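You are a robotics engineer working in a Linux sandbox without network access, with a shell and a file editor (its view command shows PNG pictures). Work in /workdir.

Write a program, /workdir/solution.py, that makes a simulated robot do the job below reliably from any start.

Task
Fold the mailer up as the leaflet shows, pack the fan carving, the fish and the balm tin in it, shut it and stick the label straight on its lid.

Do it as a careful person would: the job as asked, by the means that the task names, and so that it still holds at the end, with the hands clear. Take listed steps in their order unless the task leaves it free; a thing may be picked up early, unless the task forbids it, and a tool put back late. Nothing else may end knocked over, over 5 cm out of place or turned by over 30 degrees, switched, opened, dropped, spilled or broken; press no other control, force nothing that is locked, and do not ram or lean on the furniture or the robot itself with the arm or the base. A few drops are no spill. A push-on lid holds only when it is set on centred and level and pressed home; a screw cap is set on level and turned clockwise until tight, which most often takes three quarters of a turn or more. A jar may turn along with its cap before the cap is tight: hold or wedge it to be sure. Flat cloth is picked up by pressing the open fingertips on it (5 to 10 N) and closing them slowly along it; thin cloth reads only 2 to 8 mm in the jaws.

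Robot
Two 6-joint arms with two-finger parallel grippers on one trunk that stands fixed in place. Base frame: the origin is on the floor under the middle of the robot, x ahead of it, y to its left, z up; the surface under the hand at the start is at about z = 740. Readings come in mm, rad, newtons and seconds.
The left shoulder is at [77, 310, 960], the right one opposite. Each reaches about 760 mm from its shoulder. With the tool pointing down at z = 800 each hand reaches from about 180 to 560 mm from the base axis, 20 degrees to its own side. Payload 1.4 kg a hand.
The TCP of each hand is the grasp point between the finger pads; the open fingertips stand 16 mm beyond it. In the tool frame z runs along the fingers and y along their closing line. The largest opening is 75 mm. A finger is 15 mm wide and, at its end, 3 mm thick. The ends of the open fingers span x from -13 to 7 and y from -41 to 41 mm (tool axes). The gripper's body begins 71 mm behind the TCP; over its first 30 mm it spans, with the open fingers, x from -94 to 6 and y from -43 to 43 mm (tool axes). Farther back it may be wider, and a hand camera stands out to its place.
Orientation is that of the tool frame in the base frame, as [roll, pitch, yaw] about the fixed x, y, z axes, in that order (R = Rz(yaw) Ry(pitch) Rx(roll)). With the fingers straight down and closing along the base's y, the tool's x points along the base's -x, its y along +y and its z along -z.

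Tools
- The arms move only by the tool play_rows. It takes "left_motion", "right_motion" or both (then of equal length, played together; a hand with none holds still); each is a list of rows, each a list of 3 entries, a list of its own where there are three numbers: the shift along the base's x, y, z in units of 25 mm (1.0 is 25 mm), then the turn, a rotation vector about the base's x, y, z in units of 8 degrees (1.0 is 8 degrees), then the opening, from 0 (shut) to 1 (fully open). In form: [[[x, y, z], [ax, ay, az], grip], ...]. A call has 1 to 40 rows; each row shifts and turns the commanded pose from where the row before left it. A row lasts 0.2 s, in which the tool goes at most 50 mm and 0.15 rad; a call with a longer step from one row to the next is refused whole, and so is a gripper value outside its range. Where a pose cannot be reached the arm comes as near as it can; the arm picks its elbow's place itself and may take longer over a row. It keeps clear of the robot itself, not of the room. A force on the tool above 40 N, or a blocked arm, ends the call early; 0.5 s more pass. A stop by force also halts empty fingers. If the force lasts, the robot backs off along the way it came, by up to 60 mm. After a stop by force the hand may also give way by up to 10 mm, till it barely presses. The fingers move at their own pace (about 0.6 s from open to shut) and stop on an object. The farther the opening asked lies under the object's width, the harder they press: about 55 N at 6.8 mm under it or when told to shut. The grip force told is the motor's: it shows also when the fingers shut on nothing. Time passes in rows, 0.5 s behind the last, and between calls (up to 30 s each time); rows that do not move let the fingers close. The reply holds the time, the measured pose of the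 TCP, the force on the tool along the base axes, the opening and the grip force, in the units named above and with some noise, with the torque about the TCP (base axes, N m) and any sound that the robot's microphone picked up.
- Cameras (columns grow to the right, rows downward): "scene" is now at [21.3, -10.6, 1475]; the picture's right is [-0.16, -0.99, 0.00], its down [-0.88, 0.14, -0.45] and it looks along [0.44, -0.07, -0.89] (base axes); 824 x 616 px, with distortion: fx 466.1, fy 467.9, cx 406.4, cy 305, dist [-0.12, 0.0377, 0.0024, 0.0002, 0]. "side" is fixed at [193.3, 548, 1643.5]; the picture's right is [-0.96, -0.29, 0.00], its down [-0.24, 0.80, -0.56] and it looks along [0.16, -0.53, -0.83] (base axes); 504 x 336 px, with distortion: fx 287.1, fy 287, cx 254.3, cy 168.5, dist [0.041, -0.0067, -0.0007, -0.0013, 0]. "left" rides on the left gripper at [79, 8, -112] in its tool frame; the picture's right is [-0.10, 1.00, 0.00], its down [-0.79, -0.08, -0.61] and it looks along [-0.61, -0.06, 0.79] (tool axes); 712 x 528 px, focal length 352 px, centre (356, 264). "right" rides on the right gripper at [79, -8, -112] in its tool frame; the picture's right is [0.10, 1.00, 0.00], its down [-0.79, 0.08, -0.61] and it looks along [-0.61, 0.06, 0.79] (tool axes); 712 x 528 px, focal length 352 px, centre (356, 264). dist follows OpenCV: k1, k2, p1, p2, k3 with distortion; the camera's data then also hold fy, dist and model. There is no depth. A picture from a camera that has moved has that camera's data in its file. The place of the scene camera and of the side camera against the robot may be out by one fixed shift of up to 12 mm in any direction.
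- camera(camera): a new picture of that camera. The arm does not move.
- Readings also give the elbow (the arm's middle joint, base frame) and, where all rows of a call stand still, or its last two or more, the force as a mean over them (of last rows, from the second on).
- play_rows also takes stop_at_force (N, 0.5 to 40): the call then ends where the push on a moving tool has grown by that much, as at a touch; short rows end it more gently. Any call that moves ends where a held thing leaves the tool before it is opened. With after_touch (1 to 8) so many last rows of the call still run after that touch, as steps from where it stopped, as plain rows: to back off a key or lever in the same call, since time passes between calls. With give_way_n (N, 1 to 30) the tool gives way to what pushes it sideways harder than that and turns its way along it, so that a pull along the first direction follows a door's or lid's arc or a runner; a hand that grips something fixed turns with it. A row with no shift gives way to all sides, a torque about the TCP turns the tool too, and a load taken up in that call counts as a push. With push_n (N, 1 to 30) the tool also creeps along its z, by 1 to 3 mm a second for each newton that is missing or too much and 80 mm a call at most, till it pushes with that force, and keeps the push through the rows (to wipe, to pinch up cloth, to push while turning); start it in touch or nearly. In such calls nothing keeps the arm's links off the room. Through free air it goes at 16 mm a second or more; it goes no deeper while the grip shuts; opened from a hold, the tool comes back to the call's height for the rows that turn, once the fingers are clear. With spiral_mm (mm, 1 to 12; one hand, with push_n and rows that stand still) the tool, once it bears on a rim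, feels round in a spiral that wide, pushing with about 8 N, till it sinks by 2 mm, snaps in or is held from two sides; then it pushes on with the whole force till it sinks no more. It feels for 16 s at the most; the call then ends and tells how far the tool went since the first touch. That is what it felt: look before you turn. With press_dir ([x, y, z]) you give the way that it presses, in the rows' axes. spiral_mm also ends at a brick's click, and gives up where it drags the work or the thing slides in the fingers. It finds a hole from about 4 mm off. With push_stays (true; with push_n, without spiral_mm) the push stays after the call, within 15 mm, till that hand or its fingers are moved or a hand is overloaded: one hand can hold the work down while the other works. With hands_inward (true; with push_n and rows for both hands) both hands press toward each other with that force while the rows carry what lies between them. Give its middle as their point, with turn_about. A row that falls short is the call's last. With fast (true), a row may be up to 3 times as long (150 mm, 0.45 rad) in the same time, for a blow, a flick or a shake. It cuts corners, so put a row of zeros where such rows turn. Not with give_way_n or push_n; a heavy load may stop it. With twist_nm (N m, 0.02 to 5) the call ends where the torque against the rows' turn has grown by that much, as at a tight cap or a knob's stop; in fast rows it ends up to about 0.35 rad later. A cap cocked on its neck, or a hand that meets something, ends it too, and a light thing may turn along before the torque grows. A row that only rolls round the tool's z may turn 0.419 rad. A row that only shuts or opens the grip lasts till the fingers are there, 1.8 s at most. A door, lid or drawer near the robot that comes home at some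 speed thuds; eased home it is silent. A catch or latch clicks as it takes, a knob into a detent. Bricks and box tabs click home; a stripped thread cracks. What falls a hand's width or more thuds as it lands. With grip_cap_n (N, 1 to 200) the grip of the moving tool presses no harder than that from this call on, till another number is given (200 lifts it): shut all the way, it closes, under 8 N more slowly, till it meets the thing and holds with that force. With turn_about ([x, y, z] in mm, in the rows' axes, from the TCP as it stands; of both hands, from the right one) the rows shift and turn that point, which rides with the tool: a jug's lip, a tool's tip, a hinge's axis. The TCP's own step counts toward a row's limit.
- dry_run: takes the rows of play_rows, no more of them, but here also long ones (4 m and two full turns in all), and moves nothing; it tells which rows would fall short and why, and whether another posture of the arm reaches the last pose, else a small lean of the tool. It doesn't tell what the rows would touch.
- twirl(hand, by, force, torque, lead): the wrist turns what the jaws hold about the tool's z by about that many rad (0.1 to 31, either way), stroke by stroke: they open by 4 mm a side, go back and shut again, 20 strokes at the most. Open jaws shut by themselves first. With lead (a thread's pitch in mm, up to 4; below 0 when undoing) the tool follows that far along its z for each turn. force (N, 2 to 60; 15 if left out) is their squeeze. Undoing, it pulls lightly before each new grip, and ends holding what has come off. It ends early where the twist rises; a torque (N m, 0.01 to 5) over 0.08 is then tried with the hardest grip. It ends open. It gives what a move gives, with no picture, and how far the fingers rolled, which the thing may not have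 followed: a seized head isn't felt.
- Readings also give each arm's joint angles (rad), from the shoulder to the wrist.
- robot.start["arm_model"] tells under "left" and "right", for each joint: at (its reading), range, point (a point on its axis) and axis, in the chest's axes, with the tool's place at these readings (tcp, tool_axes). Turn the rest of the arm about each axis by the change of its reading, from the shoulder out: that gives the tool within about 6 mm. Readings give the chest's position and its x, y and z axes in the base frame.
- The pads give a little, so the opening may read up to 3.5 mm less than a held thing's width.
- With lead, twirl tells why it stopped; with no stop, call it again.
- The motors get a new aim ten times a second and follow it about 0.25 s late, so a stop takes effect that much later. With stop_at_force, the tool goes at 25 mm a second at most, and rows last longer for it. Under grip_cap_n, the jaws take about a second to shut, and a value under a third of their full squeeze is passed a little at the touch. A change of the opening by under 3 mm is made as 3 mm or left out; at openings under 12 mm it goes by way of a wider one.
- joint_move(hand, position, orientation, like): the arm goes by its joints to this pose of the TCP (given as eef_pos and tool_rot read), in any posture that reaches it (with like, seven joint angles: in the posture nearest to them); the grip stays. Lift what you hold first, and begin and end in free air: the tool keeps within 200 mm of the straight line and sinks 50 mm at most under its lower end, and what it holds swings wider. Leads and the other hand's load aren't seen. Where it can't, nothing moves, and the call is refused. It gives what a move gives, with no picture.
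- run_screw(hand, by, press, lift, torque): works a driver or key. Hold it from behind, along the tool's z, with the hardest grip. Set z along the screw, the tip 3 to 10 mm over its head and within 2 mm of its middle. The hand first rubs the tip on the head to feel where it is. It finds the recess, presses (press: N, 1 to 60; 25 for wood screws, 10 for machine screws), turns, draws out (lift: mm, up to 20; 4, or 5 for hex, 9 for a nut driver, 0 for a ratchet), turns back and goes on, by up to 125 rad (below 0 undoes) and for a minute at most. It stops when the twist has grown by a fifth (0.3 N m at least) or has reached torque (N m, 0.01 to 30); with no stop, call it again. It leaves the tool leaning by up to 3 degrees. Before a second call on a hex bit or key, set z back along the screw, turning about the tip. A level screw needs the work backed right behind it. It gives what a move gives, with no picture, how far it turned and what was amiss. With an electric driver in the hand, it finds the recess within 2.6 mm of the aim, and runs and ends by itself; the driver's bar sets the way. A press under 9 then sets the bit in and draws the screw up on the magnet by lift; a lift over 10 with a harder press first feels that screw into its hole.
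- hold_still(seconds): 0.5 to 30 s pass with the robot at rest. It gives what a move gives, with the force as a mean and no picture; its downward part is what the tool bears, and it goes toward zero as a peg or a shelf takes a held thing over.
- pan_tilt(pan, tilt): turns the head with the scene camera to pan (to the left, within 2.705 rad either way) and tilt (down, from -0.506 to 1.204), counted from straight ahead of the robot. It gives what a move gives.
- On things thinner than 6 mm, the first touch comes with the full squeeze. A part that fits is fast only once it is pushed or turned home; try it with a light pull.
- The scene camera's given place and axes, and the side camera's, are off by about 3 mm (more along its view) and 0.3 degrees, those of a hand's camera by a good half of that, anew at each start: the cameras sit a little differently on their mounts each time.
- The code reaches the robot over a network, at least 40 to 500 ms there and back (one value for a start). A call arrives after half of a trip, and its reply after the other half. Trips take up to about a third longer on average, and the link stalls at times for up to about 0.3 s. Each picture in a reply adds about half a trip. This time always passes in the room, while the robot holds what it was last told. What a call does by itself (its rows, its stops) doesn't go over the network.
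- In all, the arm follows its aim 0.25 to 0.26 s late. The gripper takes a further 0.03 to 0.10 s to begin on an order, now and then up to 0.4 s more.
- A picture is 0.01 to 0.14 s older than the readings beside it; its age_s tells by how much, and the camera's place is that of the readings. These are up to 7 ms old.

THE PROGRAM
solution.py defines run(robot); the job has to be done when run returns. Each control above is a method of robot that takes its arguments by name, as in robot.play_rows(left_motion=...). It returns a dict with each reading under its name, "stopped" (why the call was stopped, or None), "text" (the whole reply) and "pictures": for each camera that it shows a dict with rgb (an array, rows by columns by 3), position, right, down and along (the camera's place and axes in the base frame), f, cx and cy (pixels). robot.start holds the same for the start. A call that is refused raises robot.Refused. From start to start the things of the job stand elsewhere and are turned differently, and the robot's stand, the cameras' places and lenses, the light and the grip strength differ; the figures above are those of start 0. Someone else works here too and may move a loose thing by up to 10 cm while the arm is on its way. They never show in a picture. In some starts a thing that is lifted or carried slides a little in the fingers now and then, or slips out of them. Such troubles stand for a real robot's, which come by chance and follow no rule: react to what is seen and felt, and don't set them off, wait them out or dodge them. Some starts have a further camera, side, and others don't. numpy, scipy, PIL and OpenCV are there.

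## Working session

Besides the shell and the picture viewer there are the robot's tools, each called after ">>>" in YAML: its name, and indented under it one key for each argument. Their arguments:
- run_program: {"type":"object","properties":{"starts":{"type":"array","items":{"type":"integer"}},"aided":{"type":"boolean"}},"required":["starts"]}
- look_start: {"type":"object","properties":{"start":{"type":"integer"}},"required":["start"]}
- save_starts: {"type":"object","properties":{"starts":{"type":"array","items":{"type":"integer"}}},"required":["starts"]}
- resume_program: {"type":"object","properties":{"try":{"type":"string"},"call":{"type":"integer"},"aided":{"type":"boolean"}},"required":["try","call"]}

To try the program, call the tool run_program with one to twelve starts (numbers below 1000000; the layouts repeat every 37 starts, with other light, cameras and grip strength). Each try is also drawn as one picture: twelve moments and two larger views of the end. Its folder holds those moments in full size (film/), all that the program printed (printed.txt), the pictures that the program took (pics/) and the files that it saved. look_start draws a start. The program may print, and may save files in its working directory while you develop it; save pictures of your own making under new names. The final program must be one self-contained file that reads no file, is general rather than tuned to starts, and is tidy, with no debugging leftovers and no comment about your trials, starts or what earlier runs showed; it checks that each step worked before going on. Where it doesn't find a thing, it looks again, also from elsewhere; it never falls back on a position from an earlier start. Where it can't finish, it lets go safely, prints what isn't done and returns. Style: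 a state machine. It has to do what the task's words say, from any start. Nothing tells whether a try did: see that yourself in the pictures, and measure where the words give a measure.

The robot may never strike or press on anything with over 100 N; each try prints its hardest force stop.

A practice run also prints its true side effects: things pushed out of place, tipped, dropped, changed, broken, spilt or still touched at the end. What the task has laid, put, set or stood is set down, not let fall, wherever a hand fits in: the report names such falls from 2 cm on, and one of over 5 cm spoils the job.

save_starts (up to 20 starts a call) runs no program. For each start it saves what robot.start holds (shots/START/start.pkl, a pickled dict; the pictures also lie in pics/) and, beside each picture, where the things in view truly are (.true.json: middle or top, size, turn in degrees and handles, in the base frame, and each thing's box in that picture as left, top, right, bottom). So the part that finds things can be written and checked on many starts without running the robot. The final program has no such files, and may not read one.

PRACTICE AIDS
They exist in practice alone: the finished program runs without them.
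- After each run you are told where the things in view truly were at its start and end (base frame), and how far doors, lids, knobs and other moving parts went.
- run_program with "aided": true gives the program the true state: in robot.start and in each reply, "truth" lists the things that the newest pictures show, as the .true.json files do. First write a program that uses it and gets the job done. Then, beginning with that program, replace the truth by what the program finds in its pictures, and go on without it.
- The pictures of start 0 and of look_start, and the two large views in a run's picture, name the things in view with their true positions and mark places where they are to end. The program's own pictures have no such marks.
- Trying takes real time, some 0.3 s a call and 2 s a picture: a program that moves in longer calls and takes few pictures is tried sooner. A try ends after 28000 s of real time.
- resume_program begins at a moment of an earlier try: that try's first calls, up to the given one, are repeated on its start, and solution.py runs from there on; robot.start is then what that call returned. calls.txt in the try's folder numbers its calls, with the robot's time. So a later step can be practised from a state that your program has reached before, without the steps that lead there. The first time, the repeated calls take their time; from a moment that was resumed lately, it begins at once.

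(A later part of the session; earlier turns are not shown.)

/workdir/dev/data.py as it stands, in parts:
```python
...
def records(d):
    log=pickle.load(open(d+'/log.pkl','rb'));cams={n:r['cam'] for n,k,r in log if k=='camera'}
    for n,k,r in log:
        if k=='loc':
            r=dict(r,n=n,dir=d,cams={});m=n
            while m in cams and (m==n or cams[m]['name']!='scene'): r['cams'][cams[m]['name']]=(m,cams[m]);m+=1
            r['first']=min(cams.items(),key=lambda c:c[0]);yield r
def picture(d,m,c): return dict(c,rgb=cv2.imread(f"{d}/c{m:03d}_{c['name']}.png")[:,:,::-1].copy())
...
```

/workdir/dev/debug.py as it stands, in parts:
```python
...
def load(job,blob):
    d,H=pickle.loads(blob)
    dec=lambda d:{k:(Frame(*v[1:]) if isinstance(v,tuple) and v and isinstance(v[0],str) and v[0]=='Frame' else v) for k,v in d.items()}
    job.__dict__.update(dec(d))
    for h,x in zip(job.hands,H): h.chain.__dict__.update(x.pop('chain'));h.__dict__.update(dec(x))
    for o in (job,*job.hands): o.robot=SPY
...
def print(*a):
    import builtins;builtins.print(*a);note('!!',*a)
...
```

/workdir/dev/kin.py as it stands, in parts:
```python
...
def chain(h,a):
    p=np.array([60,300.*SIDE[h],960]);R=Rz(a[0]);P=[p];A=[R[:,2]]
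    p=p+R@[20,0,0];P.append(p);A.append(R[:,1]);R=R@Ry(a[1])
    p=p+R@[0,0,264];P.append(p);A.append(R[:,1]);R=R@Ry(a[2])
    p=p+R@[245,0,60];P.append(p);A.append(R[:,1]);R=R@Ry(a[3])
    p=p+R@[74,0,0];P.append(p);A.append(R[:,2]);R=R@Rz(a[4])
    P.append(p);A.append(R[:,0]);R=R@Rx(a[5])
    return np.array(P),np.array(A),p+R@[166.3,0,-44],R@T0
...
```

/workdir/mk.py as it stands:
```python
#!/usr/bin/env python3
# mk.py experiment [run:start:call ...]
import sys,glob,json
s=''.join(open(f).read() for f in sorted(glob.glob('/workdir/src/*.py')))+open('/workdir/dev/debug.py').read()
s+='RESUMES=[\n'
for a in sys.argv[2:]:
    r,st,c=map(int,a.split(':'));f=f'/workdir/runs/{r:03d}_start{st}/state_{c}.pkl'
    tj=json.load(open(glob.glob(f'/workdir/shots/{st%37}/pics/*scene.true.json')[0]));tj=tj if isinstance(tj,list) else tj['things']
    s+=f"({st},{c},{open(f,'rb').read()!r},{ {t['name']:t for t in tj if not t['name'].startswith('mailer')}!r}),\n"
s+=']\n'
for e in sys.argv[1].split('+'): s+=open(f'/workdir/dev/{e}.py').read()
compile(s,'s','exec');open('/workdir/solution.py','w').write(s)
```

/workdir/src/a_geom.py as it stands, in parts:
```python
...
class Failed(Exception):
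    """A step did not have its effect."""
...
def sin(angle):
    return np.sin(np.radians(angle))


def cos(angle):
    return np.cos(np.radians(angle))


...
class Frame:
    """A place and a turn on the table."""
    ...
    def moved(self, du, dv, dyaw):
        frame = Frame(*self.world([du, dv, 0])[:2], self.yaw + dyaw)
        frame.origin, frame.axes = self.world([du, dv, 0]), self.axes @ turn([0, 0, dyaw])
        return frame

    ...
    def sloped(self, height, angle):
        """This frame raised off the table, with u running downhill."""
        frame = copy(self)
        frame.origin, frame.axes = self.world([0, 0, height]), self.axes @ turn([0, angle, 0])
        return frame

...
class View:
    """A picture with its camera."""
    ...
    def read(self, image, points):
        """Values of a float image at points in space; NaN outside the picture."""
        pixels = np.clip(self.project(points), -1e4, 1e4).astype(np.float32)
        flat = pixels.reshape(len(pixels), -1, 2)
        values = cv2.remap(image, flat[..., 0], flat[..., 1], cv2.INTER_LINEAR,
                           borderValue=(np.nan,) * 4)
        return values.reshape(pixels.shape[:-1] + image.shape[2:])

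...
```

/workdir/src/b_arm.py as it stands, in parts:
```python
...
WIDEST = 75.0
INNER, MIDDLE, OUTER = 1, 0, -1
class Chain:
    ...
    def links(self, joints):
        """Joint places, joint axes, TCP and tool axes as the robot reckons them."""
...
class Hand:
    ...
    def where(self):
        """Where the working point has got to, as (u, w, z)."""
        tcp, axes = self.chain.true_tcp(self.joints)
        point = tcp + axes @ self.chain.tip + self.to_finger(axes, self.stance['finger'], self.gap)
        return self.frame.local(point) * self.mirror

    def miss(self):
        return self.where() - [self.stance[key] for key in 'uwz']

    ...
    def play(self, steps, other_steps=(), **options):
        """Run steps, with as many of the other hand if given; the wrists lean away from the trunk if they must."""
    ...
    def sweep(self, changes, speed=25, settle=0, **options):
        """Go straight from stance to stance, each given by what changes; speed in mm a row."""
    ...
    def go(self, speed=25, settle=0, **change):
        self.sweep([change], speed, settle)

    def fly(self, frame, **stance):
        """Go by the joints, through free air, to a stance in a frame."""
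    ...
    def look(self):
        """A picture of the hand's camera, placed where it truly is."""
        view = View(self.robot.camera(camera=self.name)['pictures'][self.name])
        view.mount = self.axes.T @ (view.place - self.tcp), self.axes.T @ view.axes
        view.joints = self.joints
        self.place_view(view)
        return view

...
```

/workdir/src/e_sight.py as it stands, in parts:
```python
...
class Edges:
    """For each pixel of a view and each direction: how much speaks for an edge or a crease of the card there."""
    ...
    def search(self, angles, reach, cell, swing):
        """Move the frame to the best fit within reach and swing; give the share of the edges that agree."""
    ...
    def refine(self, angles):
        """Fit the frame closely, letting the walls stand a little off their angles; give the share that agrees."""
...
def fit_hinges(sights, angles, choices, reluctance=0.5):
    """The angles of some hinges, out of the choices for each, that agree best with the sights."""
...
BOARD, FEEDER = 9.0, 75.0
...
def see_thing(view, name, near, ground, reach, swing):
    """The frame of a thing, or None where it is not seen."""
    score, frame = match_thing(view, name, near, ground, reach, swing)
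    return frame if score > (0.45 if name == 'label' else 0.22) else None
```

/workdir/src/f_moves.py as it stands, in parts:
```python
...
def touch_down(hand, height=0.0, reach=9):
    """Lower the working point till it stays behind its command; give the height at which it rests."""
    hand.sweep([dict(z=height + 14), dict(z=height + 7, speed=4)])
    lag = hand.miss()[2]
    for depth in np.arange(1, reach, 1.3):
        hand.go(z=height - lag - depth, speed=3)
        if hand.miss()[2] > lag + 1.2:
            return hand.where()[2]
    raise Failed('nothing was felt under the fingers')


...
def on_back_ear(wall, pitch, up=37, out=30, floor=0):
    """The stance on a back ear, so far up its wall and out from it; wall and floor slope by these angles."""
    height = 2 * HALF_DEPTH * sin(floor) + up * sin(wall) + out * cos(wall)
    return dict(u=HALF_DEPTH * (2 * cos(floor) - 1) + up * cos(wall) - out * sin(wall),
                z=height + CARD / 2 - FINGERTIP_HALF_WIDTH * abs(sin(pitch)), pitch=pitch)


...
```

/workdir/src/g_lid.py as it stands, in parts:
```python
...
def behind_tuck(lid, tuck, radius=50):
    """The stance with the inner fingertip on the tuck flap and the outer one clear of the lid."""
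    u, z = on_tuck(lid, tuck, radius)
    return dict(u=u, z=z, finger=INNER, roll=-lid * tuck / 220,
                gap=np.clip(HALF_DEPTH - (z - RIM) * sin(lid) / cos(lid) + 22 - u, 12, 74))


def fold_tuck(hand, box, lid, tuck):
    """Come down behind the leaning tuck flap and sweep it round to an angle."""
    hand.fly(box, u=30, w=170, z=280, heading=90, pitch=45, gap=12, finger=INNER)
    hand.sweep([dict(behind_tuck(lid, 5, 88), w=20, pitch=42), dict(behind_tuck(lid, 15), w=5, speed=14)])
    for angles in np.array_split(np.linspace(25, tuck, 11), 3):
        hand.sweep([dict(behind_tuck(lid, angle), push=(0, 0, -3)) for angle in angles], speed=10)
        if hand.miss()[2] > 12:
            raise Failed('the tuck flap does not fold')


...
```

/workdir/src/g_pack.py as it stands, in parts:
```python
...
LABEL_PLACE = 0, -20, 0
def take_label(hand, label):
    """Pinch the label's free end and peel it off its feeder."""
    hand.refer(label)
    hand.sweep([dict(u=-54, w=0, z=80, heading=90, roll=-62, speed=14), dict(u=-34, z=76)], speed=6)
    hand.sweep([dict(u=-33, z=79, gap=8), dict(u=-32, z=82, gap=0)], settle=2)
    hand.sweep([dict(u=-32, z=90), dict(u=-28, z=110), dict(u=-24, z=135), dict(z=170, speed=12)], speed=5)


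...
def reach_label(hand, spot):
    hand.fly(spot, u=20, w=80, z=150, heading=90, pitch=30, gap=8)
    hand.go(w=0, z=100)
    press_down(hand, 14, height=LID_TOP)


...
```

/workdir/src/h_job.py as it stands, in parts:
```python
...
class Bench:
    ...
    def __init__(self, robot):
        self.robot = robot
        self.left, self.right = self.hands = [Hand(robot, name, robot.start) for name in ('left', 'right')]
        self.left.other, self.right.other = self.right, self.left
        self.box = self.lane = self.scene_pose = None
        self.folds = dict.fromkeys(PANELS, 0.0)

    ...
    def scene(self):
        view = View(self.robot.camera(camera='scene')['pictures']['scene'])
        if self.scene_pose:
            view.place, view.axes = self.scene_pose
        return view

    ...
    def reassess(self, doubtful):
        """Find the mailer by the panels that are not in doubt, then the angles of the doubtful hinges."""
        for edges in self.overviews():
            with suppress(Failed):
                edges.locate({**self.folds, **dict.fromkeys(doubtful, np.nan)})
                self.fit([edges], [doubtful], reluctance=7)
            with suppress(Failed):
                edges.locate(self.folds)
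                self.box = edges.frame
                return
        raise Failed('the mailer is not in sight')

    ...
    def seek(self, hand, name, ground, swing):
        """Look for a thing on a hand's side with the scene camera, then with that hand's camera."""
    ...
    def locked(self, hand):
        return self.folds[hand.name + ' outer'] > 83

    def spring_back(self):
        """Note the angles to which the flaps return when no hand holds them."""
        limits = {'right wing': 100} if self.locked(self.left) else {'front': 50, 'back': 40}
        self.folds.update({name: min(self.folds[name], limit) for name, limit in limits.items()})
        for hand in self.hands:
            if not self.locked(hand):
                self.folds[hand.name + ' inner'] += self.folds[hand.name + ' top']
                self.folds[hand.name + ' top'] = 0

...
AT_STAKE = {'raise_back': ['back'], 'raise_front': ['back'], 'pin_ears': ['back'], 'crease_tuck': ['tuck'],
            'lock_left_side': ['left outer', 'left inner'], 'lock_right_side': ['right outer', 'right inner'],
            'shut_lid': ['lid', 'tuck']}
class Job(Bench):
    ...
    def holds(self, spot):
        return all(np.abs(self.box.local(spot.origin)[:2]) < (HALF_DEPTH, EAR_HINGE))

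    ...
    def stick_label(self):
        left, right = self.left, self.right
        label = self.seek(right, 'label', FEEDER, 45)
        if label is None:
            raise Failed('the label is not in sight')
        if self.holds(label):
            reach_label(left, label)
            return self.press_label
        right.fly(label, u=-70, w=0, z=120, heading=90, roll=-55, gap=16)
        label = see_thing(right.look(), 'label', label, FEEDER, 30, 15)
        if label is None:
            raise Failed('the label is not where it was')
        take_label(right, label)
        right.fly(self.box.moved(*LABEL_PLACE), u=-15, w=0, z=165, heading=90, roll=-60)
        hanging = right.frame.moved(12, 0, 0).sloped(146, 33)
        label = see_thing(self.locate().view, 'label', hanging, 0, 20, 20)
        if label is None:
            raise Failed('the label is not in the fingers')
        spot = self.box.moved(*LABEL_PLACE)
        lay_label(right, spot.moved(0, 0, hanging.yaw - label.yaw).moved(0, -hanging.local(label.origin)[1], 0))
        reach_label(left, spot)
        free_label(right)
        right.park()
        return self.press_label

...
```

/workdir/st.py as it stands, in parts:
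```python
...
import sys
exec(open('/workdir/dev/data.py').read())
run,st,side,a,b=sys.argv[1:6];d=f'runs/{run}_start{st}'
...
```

```bash
cd /workdir && D="B|F|Lbe|Lfe|Li|Lo|Lt|L|Rbe|Rfe|Ri|Ro|Rt"; sed -n 332,348p runs/084_start36/out.txt | grep -v NEAR | sed -E 's/\|.*//; s/ +/ /g' | cut -c1-120; n=$(sed -n 335p runs/084_start36/out.txt | cut -d' ' -f1); echo; for d in runs/084_start* runs/083_start*; do echo -n "${d#runs/08}: "; grep -E " (pick|touch_down|straddle) l " $d/out.txt | awk '/straddle/{on=1} on{print}' | awk '{a[NR]=$0} END{for(i=2;i<=NR;i++){ if (a[i] ~ / pick / && a[i-1] ~ /touch_down/) {print a[i-1]; print a[i]}}}' | sed -E 's/.* at \[ *[-0-9.]+ +[-0-9.]+ +([-0-9]+)[.0-9 ]*\] miss \[ *[-0-9.]+ +[-0-9.]+ +([-0-9.]+) *\] F \[ *[-0-9.]+ +[-0-9.]+ +([-0-9]+)[.0-9 ]*\].*gap ([0-9]+).*/z\1 F\3 g\4,/' | sed -E 's/ g(7[0-9]|60|59),//' | tr '\n' ' '; echo; done; grep -E "SEE|LOC" runs/084_start27/out.txt | awk '$1>560' | cut -c1-90 | tr -s ' ' | head -30
```

```text
629 straddle l t624 at [-0.9 -3.6 42.7] miss [-0.9 -0.9 1.7] F [-0.2 0.3 2. ] p6 gap 73.6 
630 SEE balm tin 0.21 at 504 240 0 err [-6.5 2. 1. ] 
632 touch_down l t625 at [-1.8 -3.1 21.7] miss [-1.8 -0.4 1.7] F [-1. -0.2 1.5] p6 gap 73.6 
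634 touch_down l t627 at [-1.2 -2.5 12.2] miss [-1.2 0.1 1.8] F [0.6 0.8 2.2] p6 gap 73.6 
636 touch_down l t628 at [-0.5 -3.1 10.8] miss [-0.5 -0.4 1.7] F [-0.8 -0.3 2. ] p6 gap 73.6 
638 touch_down l t628 at [-0.5 -3.3 10.3] miss [-0.5 -0.6 2.5] F [-2.5 -0.4 6.1] p6 gap 73.6 
640 touch_down l t629 at [-0.6 -2.1 9.6] miss [-0.6 0.5 3.2] F [-5. 0.4 9.2] p6 gap 73.6 
642 pick l t635 at [-8.7 -0.9 6.6] miss [-8.7 1.8 0.5] F [-1.5 -0.5 2.5] p4 gap 0.0 
644 pick l t636 at [ 0.8 -2.6 51.6] miss [0.8 0.1 0.8] F [ 1.2 -0.4 -2.4] p6 gap 0.0 
!! Setback in pack: the balm tin is not between the fingers

4_start1: z12 F3 z10 F3 g53, z14 F2 z21 F10 g0, z6 F4 z12 F0 g33, z11 F7 z8 F8 g48, 
4_start17: z12 F1 z8 F4 g53, z5 F7 z7 F-0 g33, z10 F6 z8 F7 g48, 
4_start18: z17 F1 z11 F-0 g53, z13 F1 z15 F-0 g33, z11 F8 z9 F6 g48, 
4_start19: z12 F4 z10 F5 g53, z7 F7 z11 F0 g33, z11 F10 z9 F6 g47, 
4_start22: z14 F2 z11 F1 g53, z11 F1 z16 F1 g30, z11 F7 z10 F2 g48, 
4_start27: z8 F9 z7 F7 g54, z4 F6 g61, z8 F-0 g33, z8 F5 z6 F5 g48, 
4_start29: z8 F8 z7 F6 g54, z10 F1 g61, z13 F1 g30, z9 F7 z7 F12 g48, 
4_start36: z11 F5 z9 F3 g52, z8 F6 z12 F0 g33, z9 F9 z6 F2 g0, z10 F6 z9 F3 g48, 
4_start40: 
4_start5: z13 F3 z10 F1 g54, z7 F7 z10 F0 g33, z12 F10 z10 F11 g48, 
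4_start58: z9 F5 z8 F4 g53, z6 F9 z9 F-0 g34, z10 F9 z8 F10 g48, 
4_start63: z6 F2 z6 F4 g53, z5 F4 z12 F1 g32, z9 F6 z8 F4 g48, 
3_start0: z11 F1 z8 F3 g50, z5 F7 g61, z7 F0 g31, z10 F8 z10 F-0 g48, 
3_start12: z12 F1 z10 F4 g50, z5 F6 z8 F0 g30, z10 F7 z9 F6 g47, 
3_start17: z13 F1 z15 F1 g0, z14 F3 z12 F0 g0, 
3_start19: z11 F2 z10 F5 g53, z8 F5 z12 F-0 g33, z11 F12 z7 F28 g47, 
3_start20: z11 F6 z11 F3 g53, z6 F5 z8 F1 g32, z9 F6 z7 F8 g48, 
3_start21: z9 F5 z8 F5 g52, z6 F4 g61, z11 F0 g31, z10 F12 z7 F19 g49, 
3_start22: z16 F9 z22 F7 g0, z18 F9 z18 F1 g0, z18 F14 z11 F-1 g0, 
3_start23: z10 F4 z9 F3 g53, z11 F2 z16 F1 g30, z8 F6 z11 F0 g33, z11 F14 z12 F-0 g48, 
3_start26: z13 F8 z12 F0 g0, z16 F8 z11 F1 g0, 
3_start3: z10 F4 z8 F5 g51, z4 F8 z7 F-1 g32, z9 F6 z8 F4 g48, 
3_start31: z13 F-2 z11 F2 g52, z4 F5 g61, z8 F-1 g32, z9 F6 z8 F9 g48, 
3_start8: z12 F4 z12 F1 g53, z7 F7 z10 F-0 g33, z11 F7 z9 F5 g48, 
571 LOC 378 120 1 moved [2. 2.5] err [-0.3 -0.3 -0.1] [49] 
584 LOC 351 47 -1 moved [1. 1.] err [ 0.8 -0.8 -0.1] [48] 
587 SEE fan carving 0.75 at 544 353 -1 err [-2.1 0.8 3. ] 
588 SEE fish 0.70 at 466 359 -6 err [-0.1 1.3 -2. ] 
589 SEE balm tin 0.73 at 386 362 0 err [0.9 1.7 4. ] 
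592 SEE fan carving 0.70 at 544 359 1 err [-2.5 6.8 5. ] 
595 SEE fan carving 0.60 at 543 362 1 err [-3.2 9.7 5. ] 
612 LOC 351 47 -1 moved [-0. 0.2] err [ 1.1 -0.5 -0. ] [46] 
647 SEE fish 0.73 at 464 363 -4 err [-1.9 5.4 0.5] 
650 SEE fish 0.59 at 464 360 -2 err [-1.4 2.9 1.5] 
673 LOC 351 47 -0 moved [ 0. -0.5] err [ 0.3 -0.2 0.2] [49] 
712 SEE balm tin 0.55 at 385 363 0 err [-0.7 2.6 4. ] 
715 SEE balm tin 0.25 at 384 363 0 err [-1.2 2.6 4. ] 
732 LOC 352 45 -0 moved [ 1.5 -1.8] err [ 0.6 -0.8 0.2] [49] 
769 LOC 353 45 -0 moved [ 0.7 -0. ] err [ 1.3 -0.8 0.3] [48] 
769 SEE fan carving 0.61 at 361 6 65 err [ 1.1 -0.5 0.3] 
769 SEE fish 0.52 at 357 55 89 err [ 0.5 1.5 -1.2] 
769 SEE balm tin 0.65 at 355 94 -0 err [1.1 0.1 5.8] 
782 LOC 352 25 0 moved [0.2 5.2] err [ 0.4 -0.4 0. ] [50] 
791 LOC 352 25 0 moved [-0. -0.7] err [ 0.4 -1.1 0.2] [48] 
806 LOC 353 26 0 moved [1.2 1.5] err [ 0.2 -0.7 0.1] [40] 
821 LOC 353 26 0 moved [-0. -0.3] err [ 0.2 -0.9 0.1] [50] 
836 LOC 352 29 -0 moved [-1. 3.] err [0.6 0.7 0.3] [47] 
851 LOC 352 30 1 moved [-0. 1.5] err [ 0.4 -0.7 0. ] [46] 
882 LOC 334 31 -2 moved [-18. 1.3] err [3.1 0.6 0.1] [41] 
883 SEE label 0.85 at 476 -277 4 err [ 0.5 -0.3 0.5] 
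886 SEE label 0.71 at 476 -278 4 err [ 0.5 -0.8 0.5] 
895 LOC 334 31 -2 moved [0. 0.] err [ 3.1 0.3 -0. ] [20, 15] 
905 SEE label 0.38 at 135 -430 -29 err [ 42.8 -150.5 81. ] 
908 SEE label 0.39 at 636 -246 5 err [-27.2 357.8 96. ] 
```

```bash
cd /workdir && for d in runs/084_start* runs/083_start*; do echo -n "${d#runs/08}: "; grep -E "SOUND| press_side |saved.*(lock_right|-> pack|shut_lid|stick)" $d/out.txt | sed -E "s/.*SOUND.*'heard': '(.*)'.*/<\1>/; s/click/c/g; s/.*press_side (.) .* F \[ *[-0-9.]+ +[-0-9.]+ +([-0-9]+)[.0-9 ]*\].*/\2/; s/== saved [0-9]+ -> (....).*/|\1/" | tr '\n' ' '; python3 - <<E
import pickle
L=pickle.load(open('$d/log.pkl','rb'));T={}
for n,k,r in L:
    if k!='loc': T.update({t['name']:t for t in r.get('truth') or []})
print([round(T['mailer %s wall top'%s]['now']) for s in('left','right')])
E
done
```

```text
4_start1: -1 26 26 25 <c, c> 26 25 28 31 33 32 0 -2 0 |lock -1 <c, c> 28 28 29 29 32 33 7 -2 2 |pack |pack |shut |stic |stic |stic [79, 90]
4_start17: -0 26 26 25 <c, c> 26 29 28 33 30 -0 -3 0 |lock -0 26 27 25 27 29 31 33 31 3 -3 1 |pack |shut |stic [82, 84]
4_start18: -0 27 27 26 <c, c> 28 31 32 31 7 -4 0 |lock -1 <c, c> 28 28 31 30 34 33 12 -4 1 |pack |shut |stic [81, 87]
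4_start19: 0 28 26 26 28 28 30 34 33 6 -3 1 |lock -0 <c, c> 28 28 29 32 34 33 9 -4 -0 |pack |shut |shut |stic [81, 90]
4_start22: 0 24 23 <c, c> 25 27 28 28 32 32 0 -3 1 |lock -0 27 28 30 <c, c> 31 34 33 7 -2 1 |pack |shut |shut [83, 89]
4_start27: -0 25 24 24 25 23 22 23 <c, c> 14 15 16 21 0 -3 -1 |lock -0 27 28 30 <c, c> 32 33 32 11 -2 1 |pack |shut |stic |stic |stic |stic [74, 81]
4_start29: 2 26 27 <c, c> 28 31 36 34 8 -3 0 |lock -0 <c, c> 30 22 |pack |shut |stic [76, 81]
4_start36: -0 27 29 29 <c, c> 30 31 30 31 37 35 1 -3 1 |lock -0 <c, c> 31 30 32 29 7 -3 -0 |pack |pack |shut |stic [83, 87]
4_start40: [18, 0]
4_start5: -2 <c, c> 28 30 30 31 32 33 11 -1 1 |lock 1 <c, c> 30 32 30 9 -2 2 |pack |shut |stic |stic |stic [82, 88]
4_start58: -0 <c, c> 26 27 30 31 34 33 12 -2 2 |lock -1 <c, c> 26 27 26 28 31 33 32 2 -3 0 |pack |shut |stic |stic [84, 88]
4_start63: -0 27 26 <c, c> 27 29 31 34 33 5 -2 0 |lock 0 <c, c> 30 32 30 10 -3 0 |pack |shut |stic [85, 87]
3_start0: 0 27 27 <c, c> 29 28 31 33 31 3 -2 1 |lock 0 26 26 26 28 28 29 34 34 6 -2 1 |pack |pack |pack [85, 82]
3_start12: -2 26 26 26 27 30 30 30 35 35 7 -2 1 |lock 0 <c, c> 26 27 29 29 30 34 32 0 -3 -0 |pack [85, 90]
3_start17: 0 <c, c> 27 27 26 26 30 32 34 35 6 -2 0 |lock 1 <c, c> 28 31 30 33 34 11 -2 1 |pack |pack [86, 91]
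3_start19: -5 28 <c, c> 27 31 29 32 31 6 -4 0 |lock 0 27 <c, c> 27 28 31 33 33 5 -4 0 |pack |pack |shut |shut |stic [82, 89]
3_start20: 0 26 27 28 29 32 32 8 -2 1 |lock -1 <c, c> 31 30 21 -2 1 |pack |pack |pack [82, 88]
3_start21: -0 <c, c> 33 29 10 -2 -0 |lock 0 26 <c, c> 28 28 29 34 34 14 -3 -0 |pack |pack |shut [80, 89]
3_start22: -2 26 24 25 <c, c> 29 29 31 31 32 32 5 -4 1 |lock 1 27 28 29 <c, c> 28 32 35 34 6 -3 -1 |pack |pack |pack [85, 89]
3_start23: 0 <c, c> 26 29 30 29 32 33 34 0 -4 1 |lock -2 26 27 <c, c> 27 29 29 32 32 4 -3 0 |pack |pack |shut |shut [84, 88]
3_start26: -0 27 <c, c> 27 29 31 32 31 5 -2 1 |lock -0 <c, c> 32 29 12 -2 1 |pack |pack [84, 89]
3_start3: 0 28 27 27 <c, c> 29 31 33 33 4 -3 0 |lock -0 <c, c> 28 30 31 31 28 34 33 7 -2 1 |pack |pack |pack [84, 89]
3_start31: 0 27 27 27 27 31 <c, c> 33 33 6 -3 0 |lock -2 <c, c> 27 27 29 29 33 33 7 -4 -0 |pack |pack |pack [78, 90]
3_start8: 0 <c, c> 26 25 28 29 27 30 34 33 2 -2 -0 |lock -0 <c, c> 29 31 32 31 11 -3 -0 |pack |shut |shut |stic [85, 88]
```

```bash
cd /workdir && cp -r src old/src_084 && ./ed.py <<'E'
@@@ b_arm.py
        self.command, self.wanted, self.lead = (self.tcp, self.axes), self.joints, np.zeros(6)
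=====
        """Take the reading for the robot's command, till a flight through free air shows how far off that is."""
        self.command, self.wanted, self.lead, self.unsure = (self.tcp, self.axes), self.joints, np.zeros(6), True
@@@ b_arm.py
            stop, done, standing, pushing = reply['stopped'], 30, other.wanted, other.asked_force
=====
            stop, done = reply['stopped'], 30
@@@ b_arm.py
                if pushing.any() and not other_steps:
...
                                for share in np.linspace(0.2, 1, 8)])
=====
                if other.asked_force.any() and not other_steps:
                    other.play([(other.joints, other.asked_gap, other.asked_force * share) for share in (0.3, 0.6, 1)])
@@@ b_arm.py
        self.frame, self.stance = frame, stance

    def refer
=====
        self.frame, self.stance = frame, stance
        if self.unsure and np.linalg.norm(self.tcp - self.chain.links(self.wanted)[2]) > 3.5:
            self.command = self.chain.links(self.joints + self.lead)[2:]
            self.go(settle=1)
        self.unsure = False

    def refer
@@@ e_sight.py
    def locate(self, angles):
...
            raise Failed('the mailer is not in sight')
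=====
    def find(self, angles):
        """How well the mailer is seen near the frame, or else farther off, and where."""
        edges, finds = copy(self), []
        for reach, cell, swing in (18, 1.5, 5), (120, 3, 33):
            edges.search(angles, reach, cell, swing)
            finds.append((edges.refine(angles), edges.frame))
            if finds[0][0] > 0.31:
                break
        return max(finds, key=lambda find: find[0])

    def locate(self, angles):
        share, frame = self.find(angles)
        if share < 0.2:
            raise Failed('the mailer is not in sight')
        self.frame = frame
@@@ f_moves.py
def touch_down(hand, height=0.0, reach=9):
    """Lower the working point till it stays behind its command; give the height at which it rests."""
=====
def touch_down(hand, height=0.0, reach=9, force=-np.inf):
    """Lower the working point till it stays behind its command and feels a force; give the height at which it rests."""
@@@ f_moves.py
        if hand.miss()[2] > lag + 1.2:
=====
        if hand.miss()[2] > lag + 1.2 and hand.force[2] > force:
@@@ f_moves.py
    hand.sweep([dict(gap=min(hand.gap + 16, WIDEST))], settle=3, grip_cap_n=200)
=====
    hand.sweep([dict(gap=0 if hand.has_label else min(hand.gap + 16, WIDEST))], settle=3, grip_cap_n=200)
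@@@ b_arm.py
        self.parked = self.laden = self.surveyed = False
=====
        self.parked = self.laden = self.has_label = self.surveyed = False
@@@ f_moves.py
**on_back_ear(wall, pitch, up=60, out=90))
=====
**on_back_ear(wall, pitch, up=60 + wall / 3, out=90))
@@@ f_moves.py
        if np.linalg.norm(hand.force) > 32.5:
=====
        if np.linalg.norm(hand.force) > (29 if hand.clicks else 32.5):
@@@ g_lid.py
def fold_tuck(hand, box, lid, tuck):
...
            raise Failed('the tuck flap does not fold')
=====
def fold_tuck(hand, box, lid, tuck, w, force):
    """Come down behind the leaning tuck flap and sweep it round to an angle."""
    hand.fly(box, u=30, w=170, z=280, heading=90, pitch=45, gap=12, finger=INNER)
    hand.sweep([dict(behind_tuck(lid, 5, 88), w=w + 15, pitch=42), dict(behind_tuck(lid, 15), w=w, speed=14)])
    for angles in np.array_split(np.linspace(25, tuck, 11), 4):
        hand.sweep([dict(behind_tuck(lid, angle), push=(-force * cos(angle), 0, -force * sin(angle)))
                    for angle in angles], speed=10)
        if hand.miss()[2] > 12:
            raise Failed('the tuck flap does not fold')
        force += max(hand.miss()[0] - 2, 0) / 2
@@@ g_pack.py
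dict(u=7, w=-39, heading=0
=====
dict(u=7, w=-36, heading=0
@@@ g_pack.py
dict(u=7, w=13, heading=0
=====
dict(u=7, w=14, heading=0
@@@ g_pack.py
dict(u=1, w=49, heading=90
=====
dict(u=1, w=50, heading=90
@@@ g_pack.py
    ground = touch_down(hand, BOARD + 4, 20) - hand.gap / 2 * abs(sin(place['roll']))
    hand.sweep([dict(z=ground + 2 - max(lag, 0)), dict(gap=0)], settle=4, grip_cap_n=25)
=====
    ground = touch_down(hand, BOARD + 4, 24, force=4) - abs(place['roll']) / 4
    hand.sweep([dict(z=ground + 1.5 - max(lag, 0)), dict(gap=0)], settle=4, grip_cap_n=25)
@@@ g_pack.py
dict(w=place['w'] + 7)])
=====
dict(w=place['w'] + 8)])
@@@ g_pack.py
        hand.go(z=z, w=place['w'] + np.interp(z, (8, 16), (0, 7)))
=====
        hand.go(z=z, w=place['w'] + np.interp(z, (13, 16), (0, 8)), speed=4)
@@@ g_pack.py
    hand.sweep([dict(u=-33, z=79, gap=8), dict(u=-32, z=82, gap=0)], settle=2)
=====
    hand.go(u=-33, z=79 - min(hand.miss()[2], 0))
    hand.has_label = True
    hand.sweep([dict(z=82, gap=11), dict(u=-32, z=84, gap=6), dict(z=85, gap=0)], settle=2)
@@@ g_pack.py
    hand.go(finger=INNER, gap=14, settle=3)
=====
    hand.has_label = False
    hand.go(finger=INNER, gap=14, settle=3)
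@@@ h_job.py
        for hand in self.hands:
            hand.fly(Frame(0, self.lane), u=370, w=260, z=220, heading=90, pitch=30, gap=74)
=====
        for hand in self.hands:
            hand.fly(Frame(0, self.lane), u=370, w=260, z=220, heading=90, pitch=30, gap=0 if hand.has_label else 74)
@@@ h_job.py
        limits = {'right wing': 100} if
=====
        if doubtful == AT_STAKE['lock_left_side'] and self.locked(self.left):
            edges = Edges(self.scene(), self.box)
            unrolled = {'front': 50, 'back': 40, 'left outer': 50, 'left top': 0, 'left inner': 100}
            self.folds = max(self.folds, {**self.folds, **unrolled}, key=lambda folds: edges.find(folds)[0])
        limits = {'right wing': 100} if
@@@ h_job.py
    def spring_back(self):
=====
    def spring_back(self, doubtful=()):
@@@ h_job.py
            fold_tuck(right, self.box, 0, 132)
=====
            fold_tuck(right, self.box, 0, 127, w=16, force=6)
@@@ h_job.py
            fold_tuck(right, self.box, lid, 110)
=====
            fold_tuck(right, self.box, lid, 110, w=5, force=3)
@@@ h_job.py
        return self.stick_label

    def stick_label(self):
...
        spot = self.box.moved(*LABEL_PLACE)
=====
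        return self.fetch_label

    def fetch_label(self):
        right = self.right
        label = self.seek(right, 'label', FEEDER, 45)
        if label is None:
            raise Failed('the label is not in sight')
        if self.holds(label):
            reach_label(self.left, label)
            return self.press_label
        right.fly(label, u=-70, w=0, z=120, heading=90, roll=-55, gap=16)
        label = see_thing(right.look(), 'label', label, FEEDER, 30, 15)
        if label is None:
            raise Failed('the label is not where it was')
        take_label(right, label)
        return self.stick_label

    def stick_label(self):
        """See how the label hangs in the fingers, and lay it straight on the lid."""
        left, right = self.left, self.right
        self.locate()
        spot = self.box.moved(*LABEL_PLACE)
        right.fly(spot, u=-15, w=0, z=165, heading=90, roll=-60)
        hanging = spot.moved(12, 0, 0).sloped(146, 33)
        label = (see_thing(self.scene(), 'label', hanging, 0, 20, 20)
                 or see_thing(right.look(), 'label', hanging, 0, 20, 20))
        if label is None:
            right.has_label = False
            raise Failed('the label is not in the fingers')
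@@@ h_job.py
        self.spring_back()
        self.reassess(AT_STAKE.get(self.broken_off, []))
=====
        doubtful = AT_STAKE.get(self.broken_off, [])
        self.spring_back(doubtful)
        self.reassess(doubtful)
@@@ h_job.py
        return self.stick_label

    def finish(self):
=====
        return self.stick_label if self.right.has_label else self.fetch_label

    def finish(self):
E
./mk.py full && python3 dev/fake.py; cat > dev/v7.py <<'E'
exec(open('/workdir/dev/data.py').read())
d='runs/084_start40';r=list(records(d))[-1];log=pickle.load(open(d+'/log.pkl','rb'))
c=[x['cam'] for m,k,x in log if m==439][0];v=View(picture(d,439,c));v.place,v.axes=r['scene_pose']
F=dict(r['folds']);F.update({'left outer':90,'left top':85,'left inner':95})
E=Edges(v,Frame(371,-155,2))
for f in F,{**F,'front': 50, 'back': 40, 'left outer': 50, 'left top': 0, 'left inner': 100}:
    s,b=E.find(f);print(s,b.x,b.y,b.yaw)
E.locate({**f,'left outer':np.nan,'left inner':np.nan});b=E.frame;print(b.x,b.y,b.yaw)
print(fit_hinges([E],f,{'left outer':[50,*np.arange(0,70,6)],'left inner':[100,*np.arange(0,140,6)]},7))
E
python3 dev/v7.py
```

```text
Not done: sticking the label on straight
300 -170 843.4000000000001 {('grip_back_ear', 'l'): 4, ('leave_back_ear', 'l'): 7, ('start_tuck', 'r'): 4, ('fold_tuck', 'r'): 3, ('leave_tuck', 'r'): 6, ('fold_wing', 'r'): 20, ('leave_wing', 'r'): 13}
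Not done: sticking the label on straight
345 30 840.8000000000001 {('hold_lid', 'l'): 13, ('fold_wing', 'r'): 4, ('crease_wings', 'l'): 4, ('fold_wing', 'l'): 19, ('leave_wing', 'l'): 9}
Not done: sticking the label on straight
320 -70 846.0 {('hold_lid', 'l'): 3, ('fold_wing', 'r'): 16, ('fold_wing', 'l'): 8, ('leave_wing', 'r'): 6}
(20, 30) {'w': 189, 'z': 45, 'finger': 1, 'u': -5, 'roll': 50, 'pitch': 15, 'gap': 30}
(30, 30) {'w': 180, 'z': 60, 'finger': 1, 'u': -5, 'roll': 50, 'pitch': 15, 'gap': 30}
(50, 42) {'w': 149, 'z': 93, 'finger': 1, 'u': -5, 'roll': 50, 'pitch': 15, 'gap': 30}
(70, 52) {'w': 107, 'z': 108, 'finger': 1, 'u': 0, 'roll': 50, 'pitch': 24, 'gap': 30}
(88, 62) {'w': 64, 'z': 103, 'finger': 1, 'u': 5, 'roll': 49, 'pitch': 32, 'gap': 60}
(88, 85) {'w': 51, 'z': 88, 'finger': 1, 'u': 5, 'roll': 28, 'pitch': 38, 'gap': 64}
(88, 100) {'w': 46, 'z': 75, 'finger': 1, 'u': 5, 'roll': 15, 'pitch': 42, 'gap': 67}
(89, 125) {'w': 50, 'z': 52, 'finger': 1, 'u': 5, 'roll': 3, 'pitch': 42, 'gap': 59}
(89, 155) {'w': 68, 'z': 32, 'finger': 1, 'u': 5, 'roll': 3, 'pitch': 42, 'gap': 34}
(45, 85) {'w': 123, 'z': 97, 'finger': 1, 'u': -5, 'roll': 50, 'pitch': 15, 'gap': 33}Traceback (most recent call last):
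  File "/workdir/./ed.py", line 6, in <module>
    s=open(f).read()
      ~~~~^^^
FileNotFoundError: [Errno 2] No such file or directory: 'src/b_arm.py.py'
Traceback (most recent call last):
  File "/workdir/dev/v7.py", line 7, in <module>
    s,b=E.find(f);print(s,b.x,b.y,b.yaw)
        ^^^^^^
AttributeError: 'Edges' object has no attribute 'find'
```

```bash
cd /workdir && cat ed.py && ls old && diff -r src old/src_084 && echo "src unchanged"
```

```text
#!/usr/bin/env python3
# edits from stdin:  @@@ file / old / ===== / new
import sys,re
for blk in re.split(r'^@@@ ',sys.stdin.read(),flags=re.M)[1:]:
    f,rest=blk.split('\n',1);old,new=rest.split('=====\n');f=f.strip();f=f if '/' in f else f'src/{f}.py'
    s=open(f).read()
    if '\n...\n' in old:
        a,b=old.split('\n...\n');a+='\n';assert s.count(a)==1,(f,a,s.count(a));i=s.index(a);j=s.index(b,i+len(a))+len(b);s=s[:i]+new+s[j:]
    else:
        assert s.count(old)==1,(f,old,s.count(old));s=s.replace(old,new)
    open(f,'w').write(s)
debug_081.py
src_081
src_082
src_083
src_084
t1.py
t2.py
t3.py
t4.py
t5.py
t6.py
t7.py
t8.py
t9.py
src unchanged
```

```bash
cd /workdir && cat > ed.py <<'E'
#!/usr/bin/env python3
# edits from stdin:  @@@ file / old / ===== / new   (all or nothing)
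import sys,re
files={}
for blk in re.split(r'^@@@ ',sys.stdin.read(),flags=re.M)[1:]:
    f,rest=blk.split('\n',1);old,new=rest.split('=====\n');f=f.strip();f=f if '/' in f else f"src/{f.removesuffix('.py')}.py"
    s=files.get(f) or open(f).read()
    if '\n...\n' in old:
        a,b=old.split('\n...\n');a+='\n';assert s.count(a)==1,(f,a,s.count(a));i=s.index(a);j=s.index(b,i+len(a))+len(b);s=s[:i]+new+s[j:]
    else:
        if old not in s: old,new=old[:-1],new[:-1]
        assert s.count(old)==1,(f,old,s.count(old));s=s.replace(old,new)
    files[f]=s
for f,s in files.items(): open(f,'w').write(s)
E
./ed.py <<'E'
@@@ b_arm
        self.command, self.wanted, self.lead = (self.tcp, self.axes), self.joints, np.zeros(6)
=====
        """Take the reading for the robot's command, till a flight through free air shows how far off that is."""
        self.command, self.wanted, self.lead, self.unsure = (self.tcp, self.axes), self.joints, np.zeros(6), True
@@@ b_arm
            stop, done, standing, pushing = reply['stopped'], 30, other.wanted, other.asked_force
=====
            stop, done = reply['stopped'], 30
@@@ b_arm
                if pushing.any() and not other_steps:
...
                                for share in np.linspace(0.2, 1, 8)])
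=====
                if other.asked_force.any() and not other_steps:
                    other.play([(other.joints, other.asked_gap, other.asked_force * share) for share in (0.3, 0.6, 1)])
@@@ b_arm
        self.frame, self.stance = frame, stance

    def refer
=====
        self.frame, self.stance = frame, stance
        if self.unsure and np.linalg.norm(self.tcp - self.chain.links(self.wanted)[2]) > 3.5:
            self.command = self.chain.links(self.joints + self.lead)[2:]
            self.go(settle=1)
        self.unsure = False

    def refer
@@@ e_sight
    def locate(self, angles):
...
            raise Failed('the mailer is not in sight')
=====
    def find(self, angles):
        """How well the mailer is seen near the frame, or else farther off, and where."""
        edges, finds = copy(self), []
        for reach, cell, swing in (18, 1.5, 5), (120, 3, 33):
            edges.search(angles, reach, cell, swing)
            finds.append((edges.refine(angles), edges.frame))
            if finds[0][0] > 0.31:
                break
        return max(finds, key=lambda find: find[0])

    def locate(self, angles):
        share, frame = self.find(angles)
        if share < 0.2:
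            raise Failed('the mailer is not in sight')
        self.frame = frame
@@@ f_moves
def touch_down(hand, height=0.0, reach=9):
    """Lower the working point till it stays behind its command; give the height at which it rests."""
=====
def touch_down(hand, height=0.0, reach=9, force=-np.inf):
    """Lower the working point till it stays behind its command and feels a force; give the height at which it rests."""
@@@ f_moves
        if hand.miss()[2] > lag + 1.2:
=====
        if hand.miss()[2] > lag + 1.2 and hand.force[2] > force:
@@@ f_moves
    hand.sweep([dict(gap=min(hand.gap + 16, WIDEST))], settle=3, grip_cap_n=200)
=====
    hand.sweep([dict(gap=0 if hand.has_label else min(hand.gap + 16, WIDEST))], settle=3, grip_cap_n=200)
@@@ b_arm
        self.parked = self.laden = self.surveyed = False
=====
        self.parked = self.laden = self.has_label = self.surveyed = False
@@@ f_moves
**on_back_ear(wall, pitch, up=60, out=90))
=====
**on_back_ear(wall, pitch, up=60 + wall / 3, out=90))
@@@ f_moves
        if np.linalg.norm(hand.force) > 32.5:
=====
        if np.linalg.norm(hand.force) > (29 if hand.clicks else 32.5):
@@@ g_lid
def fold_tuck(hand, box, lid, tuck):
...
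            raise Failed('the tuck flap does not fold')
=====
def fold_tuck(hand, box, lid, tuck, w, force):
    """Come down behind the leaning tuck flap and sweep it round to an angle."""
    hand.fly(box, u=30, w=170, z=280, heading=90, pitch=45, gap=12, finger=INNER)
    hand.sweep([dict(behind_tuck(lid, 5, 88), w=w + 15, pitch=42), dict(behind_tuck(lid, 15), w=w, speed=14)])
    for angles in np.array_split(np.linspace(25, tuck, 11), 4):
        hand.sweep([dict(behind_tuck(lid, angle), push=(-force * cos(angle), 0, -force * sin(angle)))
                    for angle in angles], speed=10)
        if hand.miss()[2] > 12:
            raise Failed('the tuck flap does not fold')
        force += max(hand.miss()[0] - 2, 0) / 2
@@@ g_pack
dict(u=7, w=-39, heading=0
=====
dict(u=7, w=-36, heading=0
@@@ g_pack
dict(u=7, w=13, heading=0
=====
dict(u=7, w=14, heading=0
@@@ g_pack
dict(u=1, w=49, heading=90
=====
dict(u=1, w=50, heading=90
@@@ g_pack
    ground = touch_down(hand, BOARD + 4, 20) - hand.gap / 2 * abs(sin(place['roll']))
    hand.sweep([dict(z=ground + 2 - max(lag, 0)), dict(gap=0)], settle=4, grip_cap_n=25)
=====
    ground = touch_down(hand, BOARD + 4, 24, force=4) - abs(place['roll']) / 4
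    hand.sweep([dict(z=ground + 1.5 - max(lag, 0)), dict(gap=0)], settle=4, grip_cap_n=25)
@@@ g_pack
dict(w=place['w'] + 7)])
=====
dict(w=place['w'] + 8)])
@@@ g_pack
        hand.go(z=z, w=place['w'] + np.interp(z, (8, 16), (0, 7)))
=====
        hand.go(z=z, w=place['w'] + np.interp(z, (13, 16), (0, 8)), speed=4)
@@@ g_pack
    hand.sweep([dict(u=-33, z=79, gap=8), dict(u=-32, z=82, gap=0)], settle=2)
=====
    hand.go(u=-33, z=79 - min(hand.miss()[2], 0))
    hand.has_label = True
    hand.sweep([dict(z=82, gap=11), dict(u=-32, z=84, gap=6), dict(z=85, gap=0)], settle=2)
@@@ g_pack
    hand.go(finger=INNER, gap=14, settle=3)
=====
    hand.has_label = False
    hand.go(finger=INNER, gap=14, settle=3)
@@@ h_job
            hand.fly(Frame(0, self.lane), u=370, w=260, z=220, heading=90, pitch=30, gap=74)
=====
            hand.fly(Frame(0, self.lane), u=370, w=260, z=220, heading=90, pitch=30, gap=0 if hand.has_label else 74)
@@@ h_job
        limits = {'right wing': 100} if
=====
        if 'left outer' in doubtful and self.locked(self.left):
            edges = Edges(self.scene(), self.box)
            unrolled = {'front': 50, 'back': 40, 'left outer': 50, 'left top': 0, 'left inner': 100}
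            self.folds = max(self.folds, {**self.folds, **unrolled}, key=lambda folds: edges.find(folds)[0])
        limits = {'right wing': 100} if
@@@ h_job
    def spring_back(self):
=====
    def spring_back(self, doubtful=()):
@@@ h_job
            fold_tuck(right, self.box, 0, 132)
=====
            fold_tuck(right, self.box, 0, 127, w=16, force=6)
@@@ h_job
            fold_tuck(right, self.box, lid, 110)
=====
            fold_tuck(right, self.box, lid, 110, w=5, force=3)
@@@ h_job
        return self.stick_label

    def stick_label(self):
...
        spot = self.box.moved(*LABEL_PLACE)
=====
        return self.fetch_label

    def fetch_label(self):
        right = self.right
        label = self.seek(right, 'label', FEEDER, 45)
        if label is None:
            raise Failed('the label is not in sight')
        if self.holds(label):
            reach_label(self.left, label)
            return self.press_label
        right.fly(label, u=-70, w=0, z=120, heading=90, roll=-55, gap=16)
        label = see_thing(right.look(), 'label', label, FEEDER, 30, 15)
        if label is None:
            raise Failed('the label is not where it was')
        take_label(right, label)
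        return self.stick_label

    def stick_label(self):
        """See how the label hangs in the fingers, and lay it straight on the lid."""
        left, right = self.left, self.right
        self.locate()
        spot = self.box.moved(*LABEL_PLACE)
        right.fly(spot, u=-15, w=0, z=165, heading=90, roll=-60)
        hanging = spot.moved(12, 0, 0).sloped(146, 33)
        label = (see_thing(self.scene(), 'label', hanging, 0, 20, 20)
                 or see_thing(right.look(), 'label', hanging, 0, 20, 20))
        if label is None:
            right.has_label = False
            raise Failed('the label is not in the fingers')
@@@ h_job
        self.spring_back()
        self.reassess(AT_STAKE.get(self.broken_off, []))
=====
        doubtful = AT_STAKE.get(self.broken_off, [])
        self.spring_back(doubtful)
        self.reassess(doubtful)
@@@ h_job
        return self.stick_label

    def finish(self):
=====
        return self.stick_label if self.right.has_label else self.fetch_label

    def finish(self):
E
./mk.py full && python3 dev/fake.py | head -6 | cut -c1-200; python3 dev/v7.py; sed -n '/def fetch_label/,/def press_label/p' src/h_job.py
```

```text
0.16988677499456836 386.48909311965895 -154.40388074466497 6.6000000000000005
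0.4002113306788257 384.54201198650486 -152.77104114848495 7.5
384.9746448954431 -152.21329328294757 7.2
{'left outer': 50, 'left inner': np.int64(96)}
    def fetch_label(self):
        right = self.right
        label = self.seek(right, 'label', FEEDER, 45)
        if label is None:
            raise Failed('the label is not in sight')
        if self.holds(label):
            reach_label(self.left, label)
            return self.press_label
        right.fly(label, u=-70, w=0, z=120, heading=90, roll=-55, gap=16)
        label = see_thing(right.look(), 'label', label, FEEDER, 30, 15)
        if label is None:
            raise Failed('the label is not where it was')
        take_label(right, label)
        return self.stick_label

    def stick_label(self):
        """See how the label hangs in the fingers, and lay it straight on the lid."""
        left, right = self.left, self.right
        self.locate()
        spot = self.box.moved(*LABEL_PLACE)
        right.fly(spot, u=-15, w=0, z=165, heading=90, roll=-60)
        hanging = spot.moved(12, 0, 0).sloped(146, 33)
        label = (see_thing(self.scene(), 'label', hanging, 0, 20, 20)
                 or see_thing(right.look(), 'label', hanging, 0, 20, 20))
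        if label is None:
            right.has_label = False
            raise Failed('the label is not in the fingers')
        lay_label(right, spot.moved(0, 0, hanging.yaw - label.yaw).moved(0, -hanging.local(label.origin)[1], 0))
        reach_label(left, spot)
        free_label(right)
        right.park()
        return self.press_label

    def press_label(self):Traceback (most recent call last):
  File "/workdir/dev/fake.py", line 36, in <module>
    while s: s=s()
               ~^^
  File "<string>", line 1595, in pack
  File "<string>", line 1614, in fetch
  File "/workdir/dev/fake.py", line 26, in pick
    try:_pick(h,n,*a)
        ~~~~~^^^^^^^^
  File "<string>", line 1186, in pick
TypeError: touch_down() got an unexpected keyword argument 'force'
```

```bash
cd /workdir && grep -n "touch_down" dev/fake.py && sed -n 1,40p dev/fake.py | cut -c1-220
```

```text
22:def touch_down(h,height=0,reach=9): h.go(z=height);return height
# dry offline run of the moves with an ideal arm and an ideal eye, to catch coding errors and see clearances
import glob,pickle,sys
exec(''.join(open(f).read() for f in sorted(glob.glob('/workdir/src/*.py'))))
np.set_printoptions(precision=0,suppress=True,linewidth=200)
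st=pickle.load(open('/workdir/shots/0/start.pkl','rb'))
class Rb: start=st;Refused=KeyError
rows=0;worst={}
def caller():
    f=sys._getframe(2)
    while f.f_code.co_name in('go','park','pinch','sweep','fly','carry','step','<listcomp>','reaches'): f=f.f_back
    return f.f_code.co_name
_ja=Hand.joints_at
def ja(h,fr,s):
    j=_ja(h,fr,s);axes=(fr.axes@turn([0,0,-h.side*s['heading']])@turn([-h.side*s['roll'],0,0])@turn([0,-s['pitch'],0])@DOWN)
    k=caller(),h.name[0];worst[k]=max(worst.get(k,0),np.linalg.norm(turn_of(h.chain.true_tcp(j)[1]@axes.T)));return j
Hand.joints_at=ja
def play(h,steps,other=(),**o):
    global rows
    plans={x:s for x,s in((h,steps),(h.other,other)) if s};rows+=len(rows_for(plans,0)[h.name+'_motion'])+5
    for x,s in plans.items(): x.joints=s[-1][0];x.gap=s[-1][1] or 8;x.tcp,x.axes=x.chain.links(x.joints)[2:];x.clicks=1
Hand.play=play;Hand.can_play=lambda *a:True;Hand.look=lambda h:None
def touch_down(h,height=0,reach=9): h.go(z=height);return height
def pinch(h,w,a=0,b=0,**c): h.go(gap=0,**c)
_pick,_lay=pick,lay
def pick(h,n,*a):
    try:_pick(h,n,*a)
    except Failed:pass
def lay(h,n,*a):
    g=GOODS[n];GOODS[n]=(8,*g[1:]);_lay(h,n,*a)
class E: view=None
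Bench.locate=lambda s,*h:E;Bench.measure=lambda s,*a,**k:None;Bench.scene=lambda s:None
see_thing=lambda v,n,near,g,reach,s:near if reach<300 else None
Bench.seek=lambda s,h,n,*a:Frame(520 if n!='label' else 460,s.lane+325*h.side)
for x,y in((300,-170),(345,30),(320,-70)):
    job=Job(Rb);job.box=Frame(x,y,7);job.lane=y;job.park();s=job.square_blank;rows=0;worst={}
    while s: s=s()
    print(x,y,rows*0.2,{k:round(v) for k,v in worst.items() if v>2})
for p in[(20,30),(30,30),(50,42),(70,52),(88,62),(88,85),(88,100),(89,125),(89,155),(45,85)]: print(p,{k:round(float(v)) for k,v in astride_side(*p).items()})
```

```bash
cd /workdir && sed -i 's/^def touch_down(h,height=0,reach=9):/def touch_down(h,height=0,reach=9,force=0):/; $d' dev/fake.py && python3 dev/fake.py | cut -c1-160 && ./mk.py full && cp -r src old/src_085 && echo built
```

```text
Not done: sticking the label on straight
300 -170 846.8000000000001 {('grip_back_ear', 'l'): 4, ('leave_back_ear', 'l'): 7, ('start_tuck', 'r'): 4, ('fold_tuck', 'r'): 3, ('leave_tuck', 'r'): 6, ('fold
Not done: sticking the label on straight
345 30 844.2 {('hold_lid', 'l'): 13, ('fold_wing', 'r'): 4, ('crease_wings', 'l'): 4, ('fold_wing', 'l'): 19, ('leave_wing', 'l'): 9}
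Not done: sticking the label on straight
320 -70 849.4000000000001 {('hold_lid', 'l'): 3, ('fold_wing', 'r'): 16, ('fold_wing', 'l'): 8, ('leave_wing', 'r'): 6}
built
```

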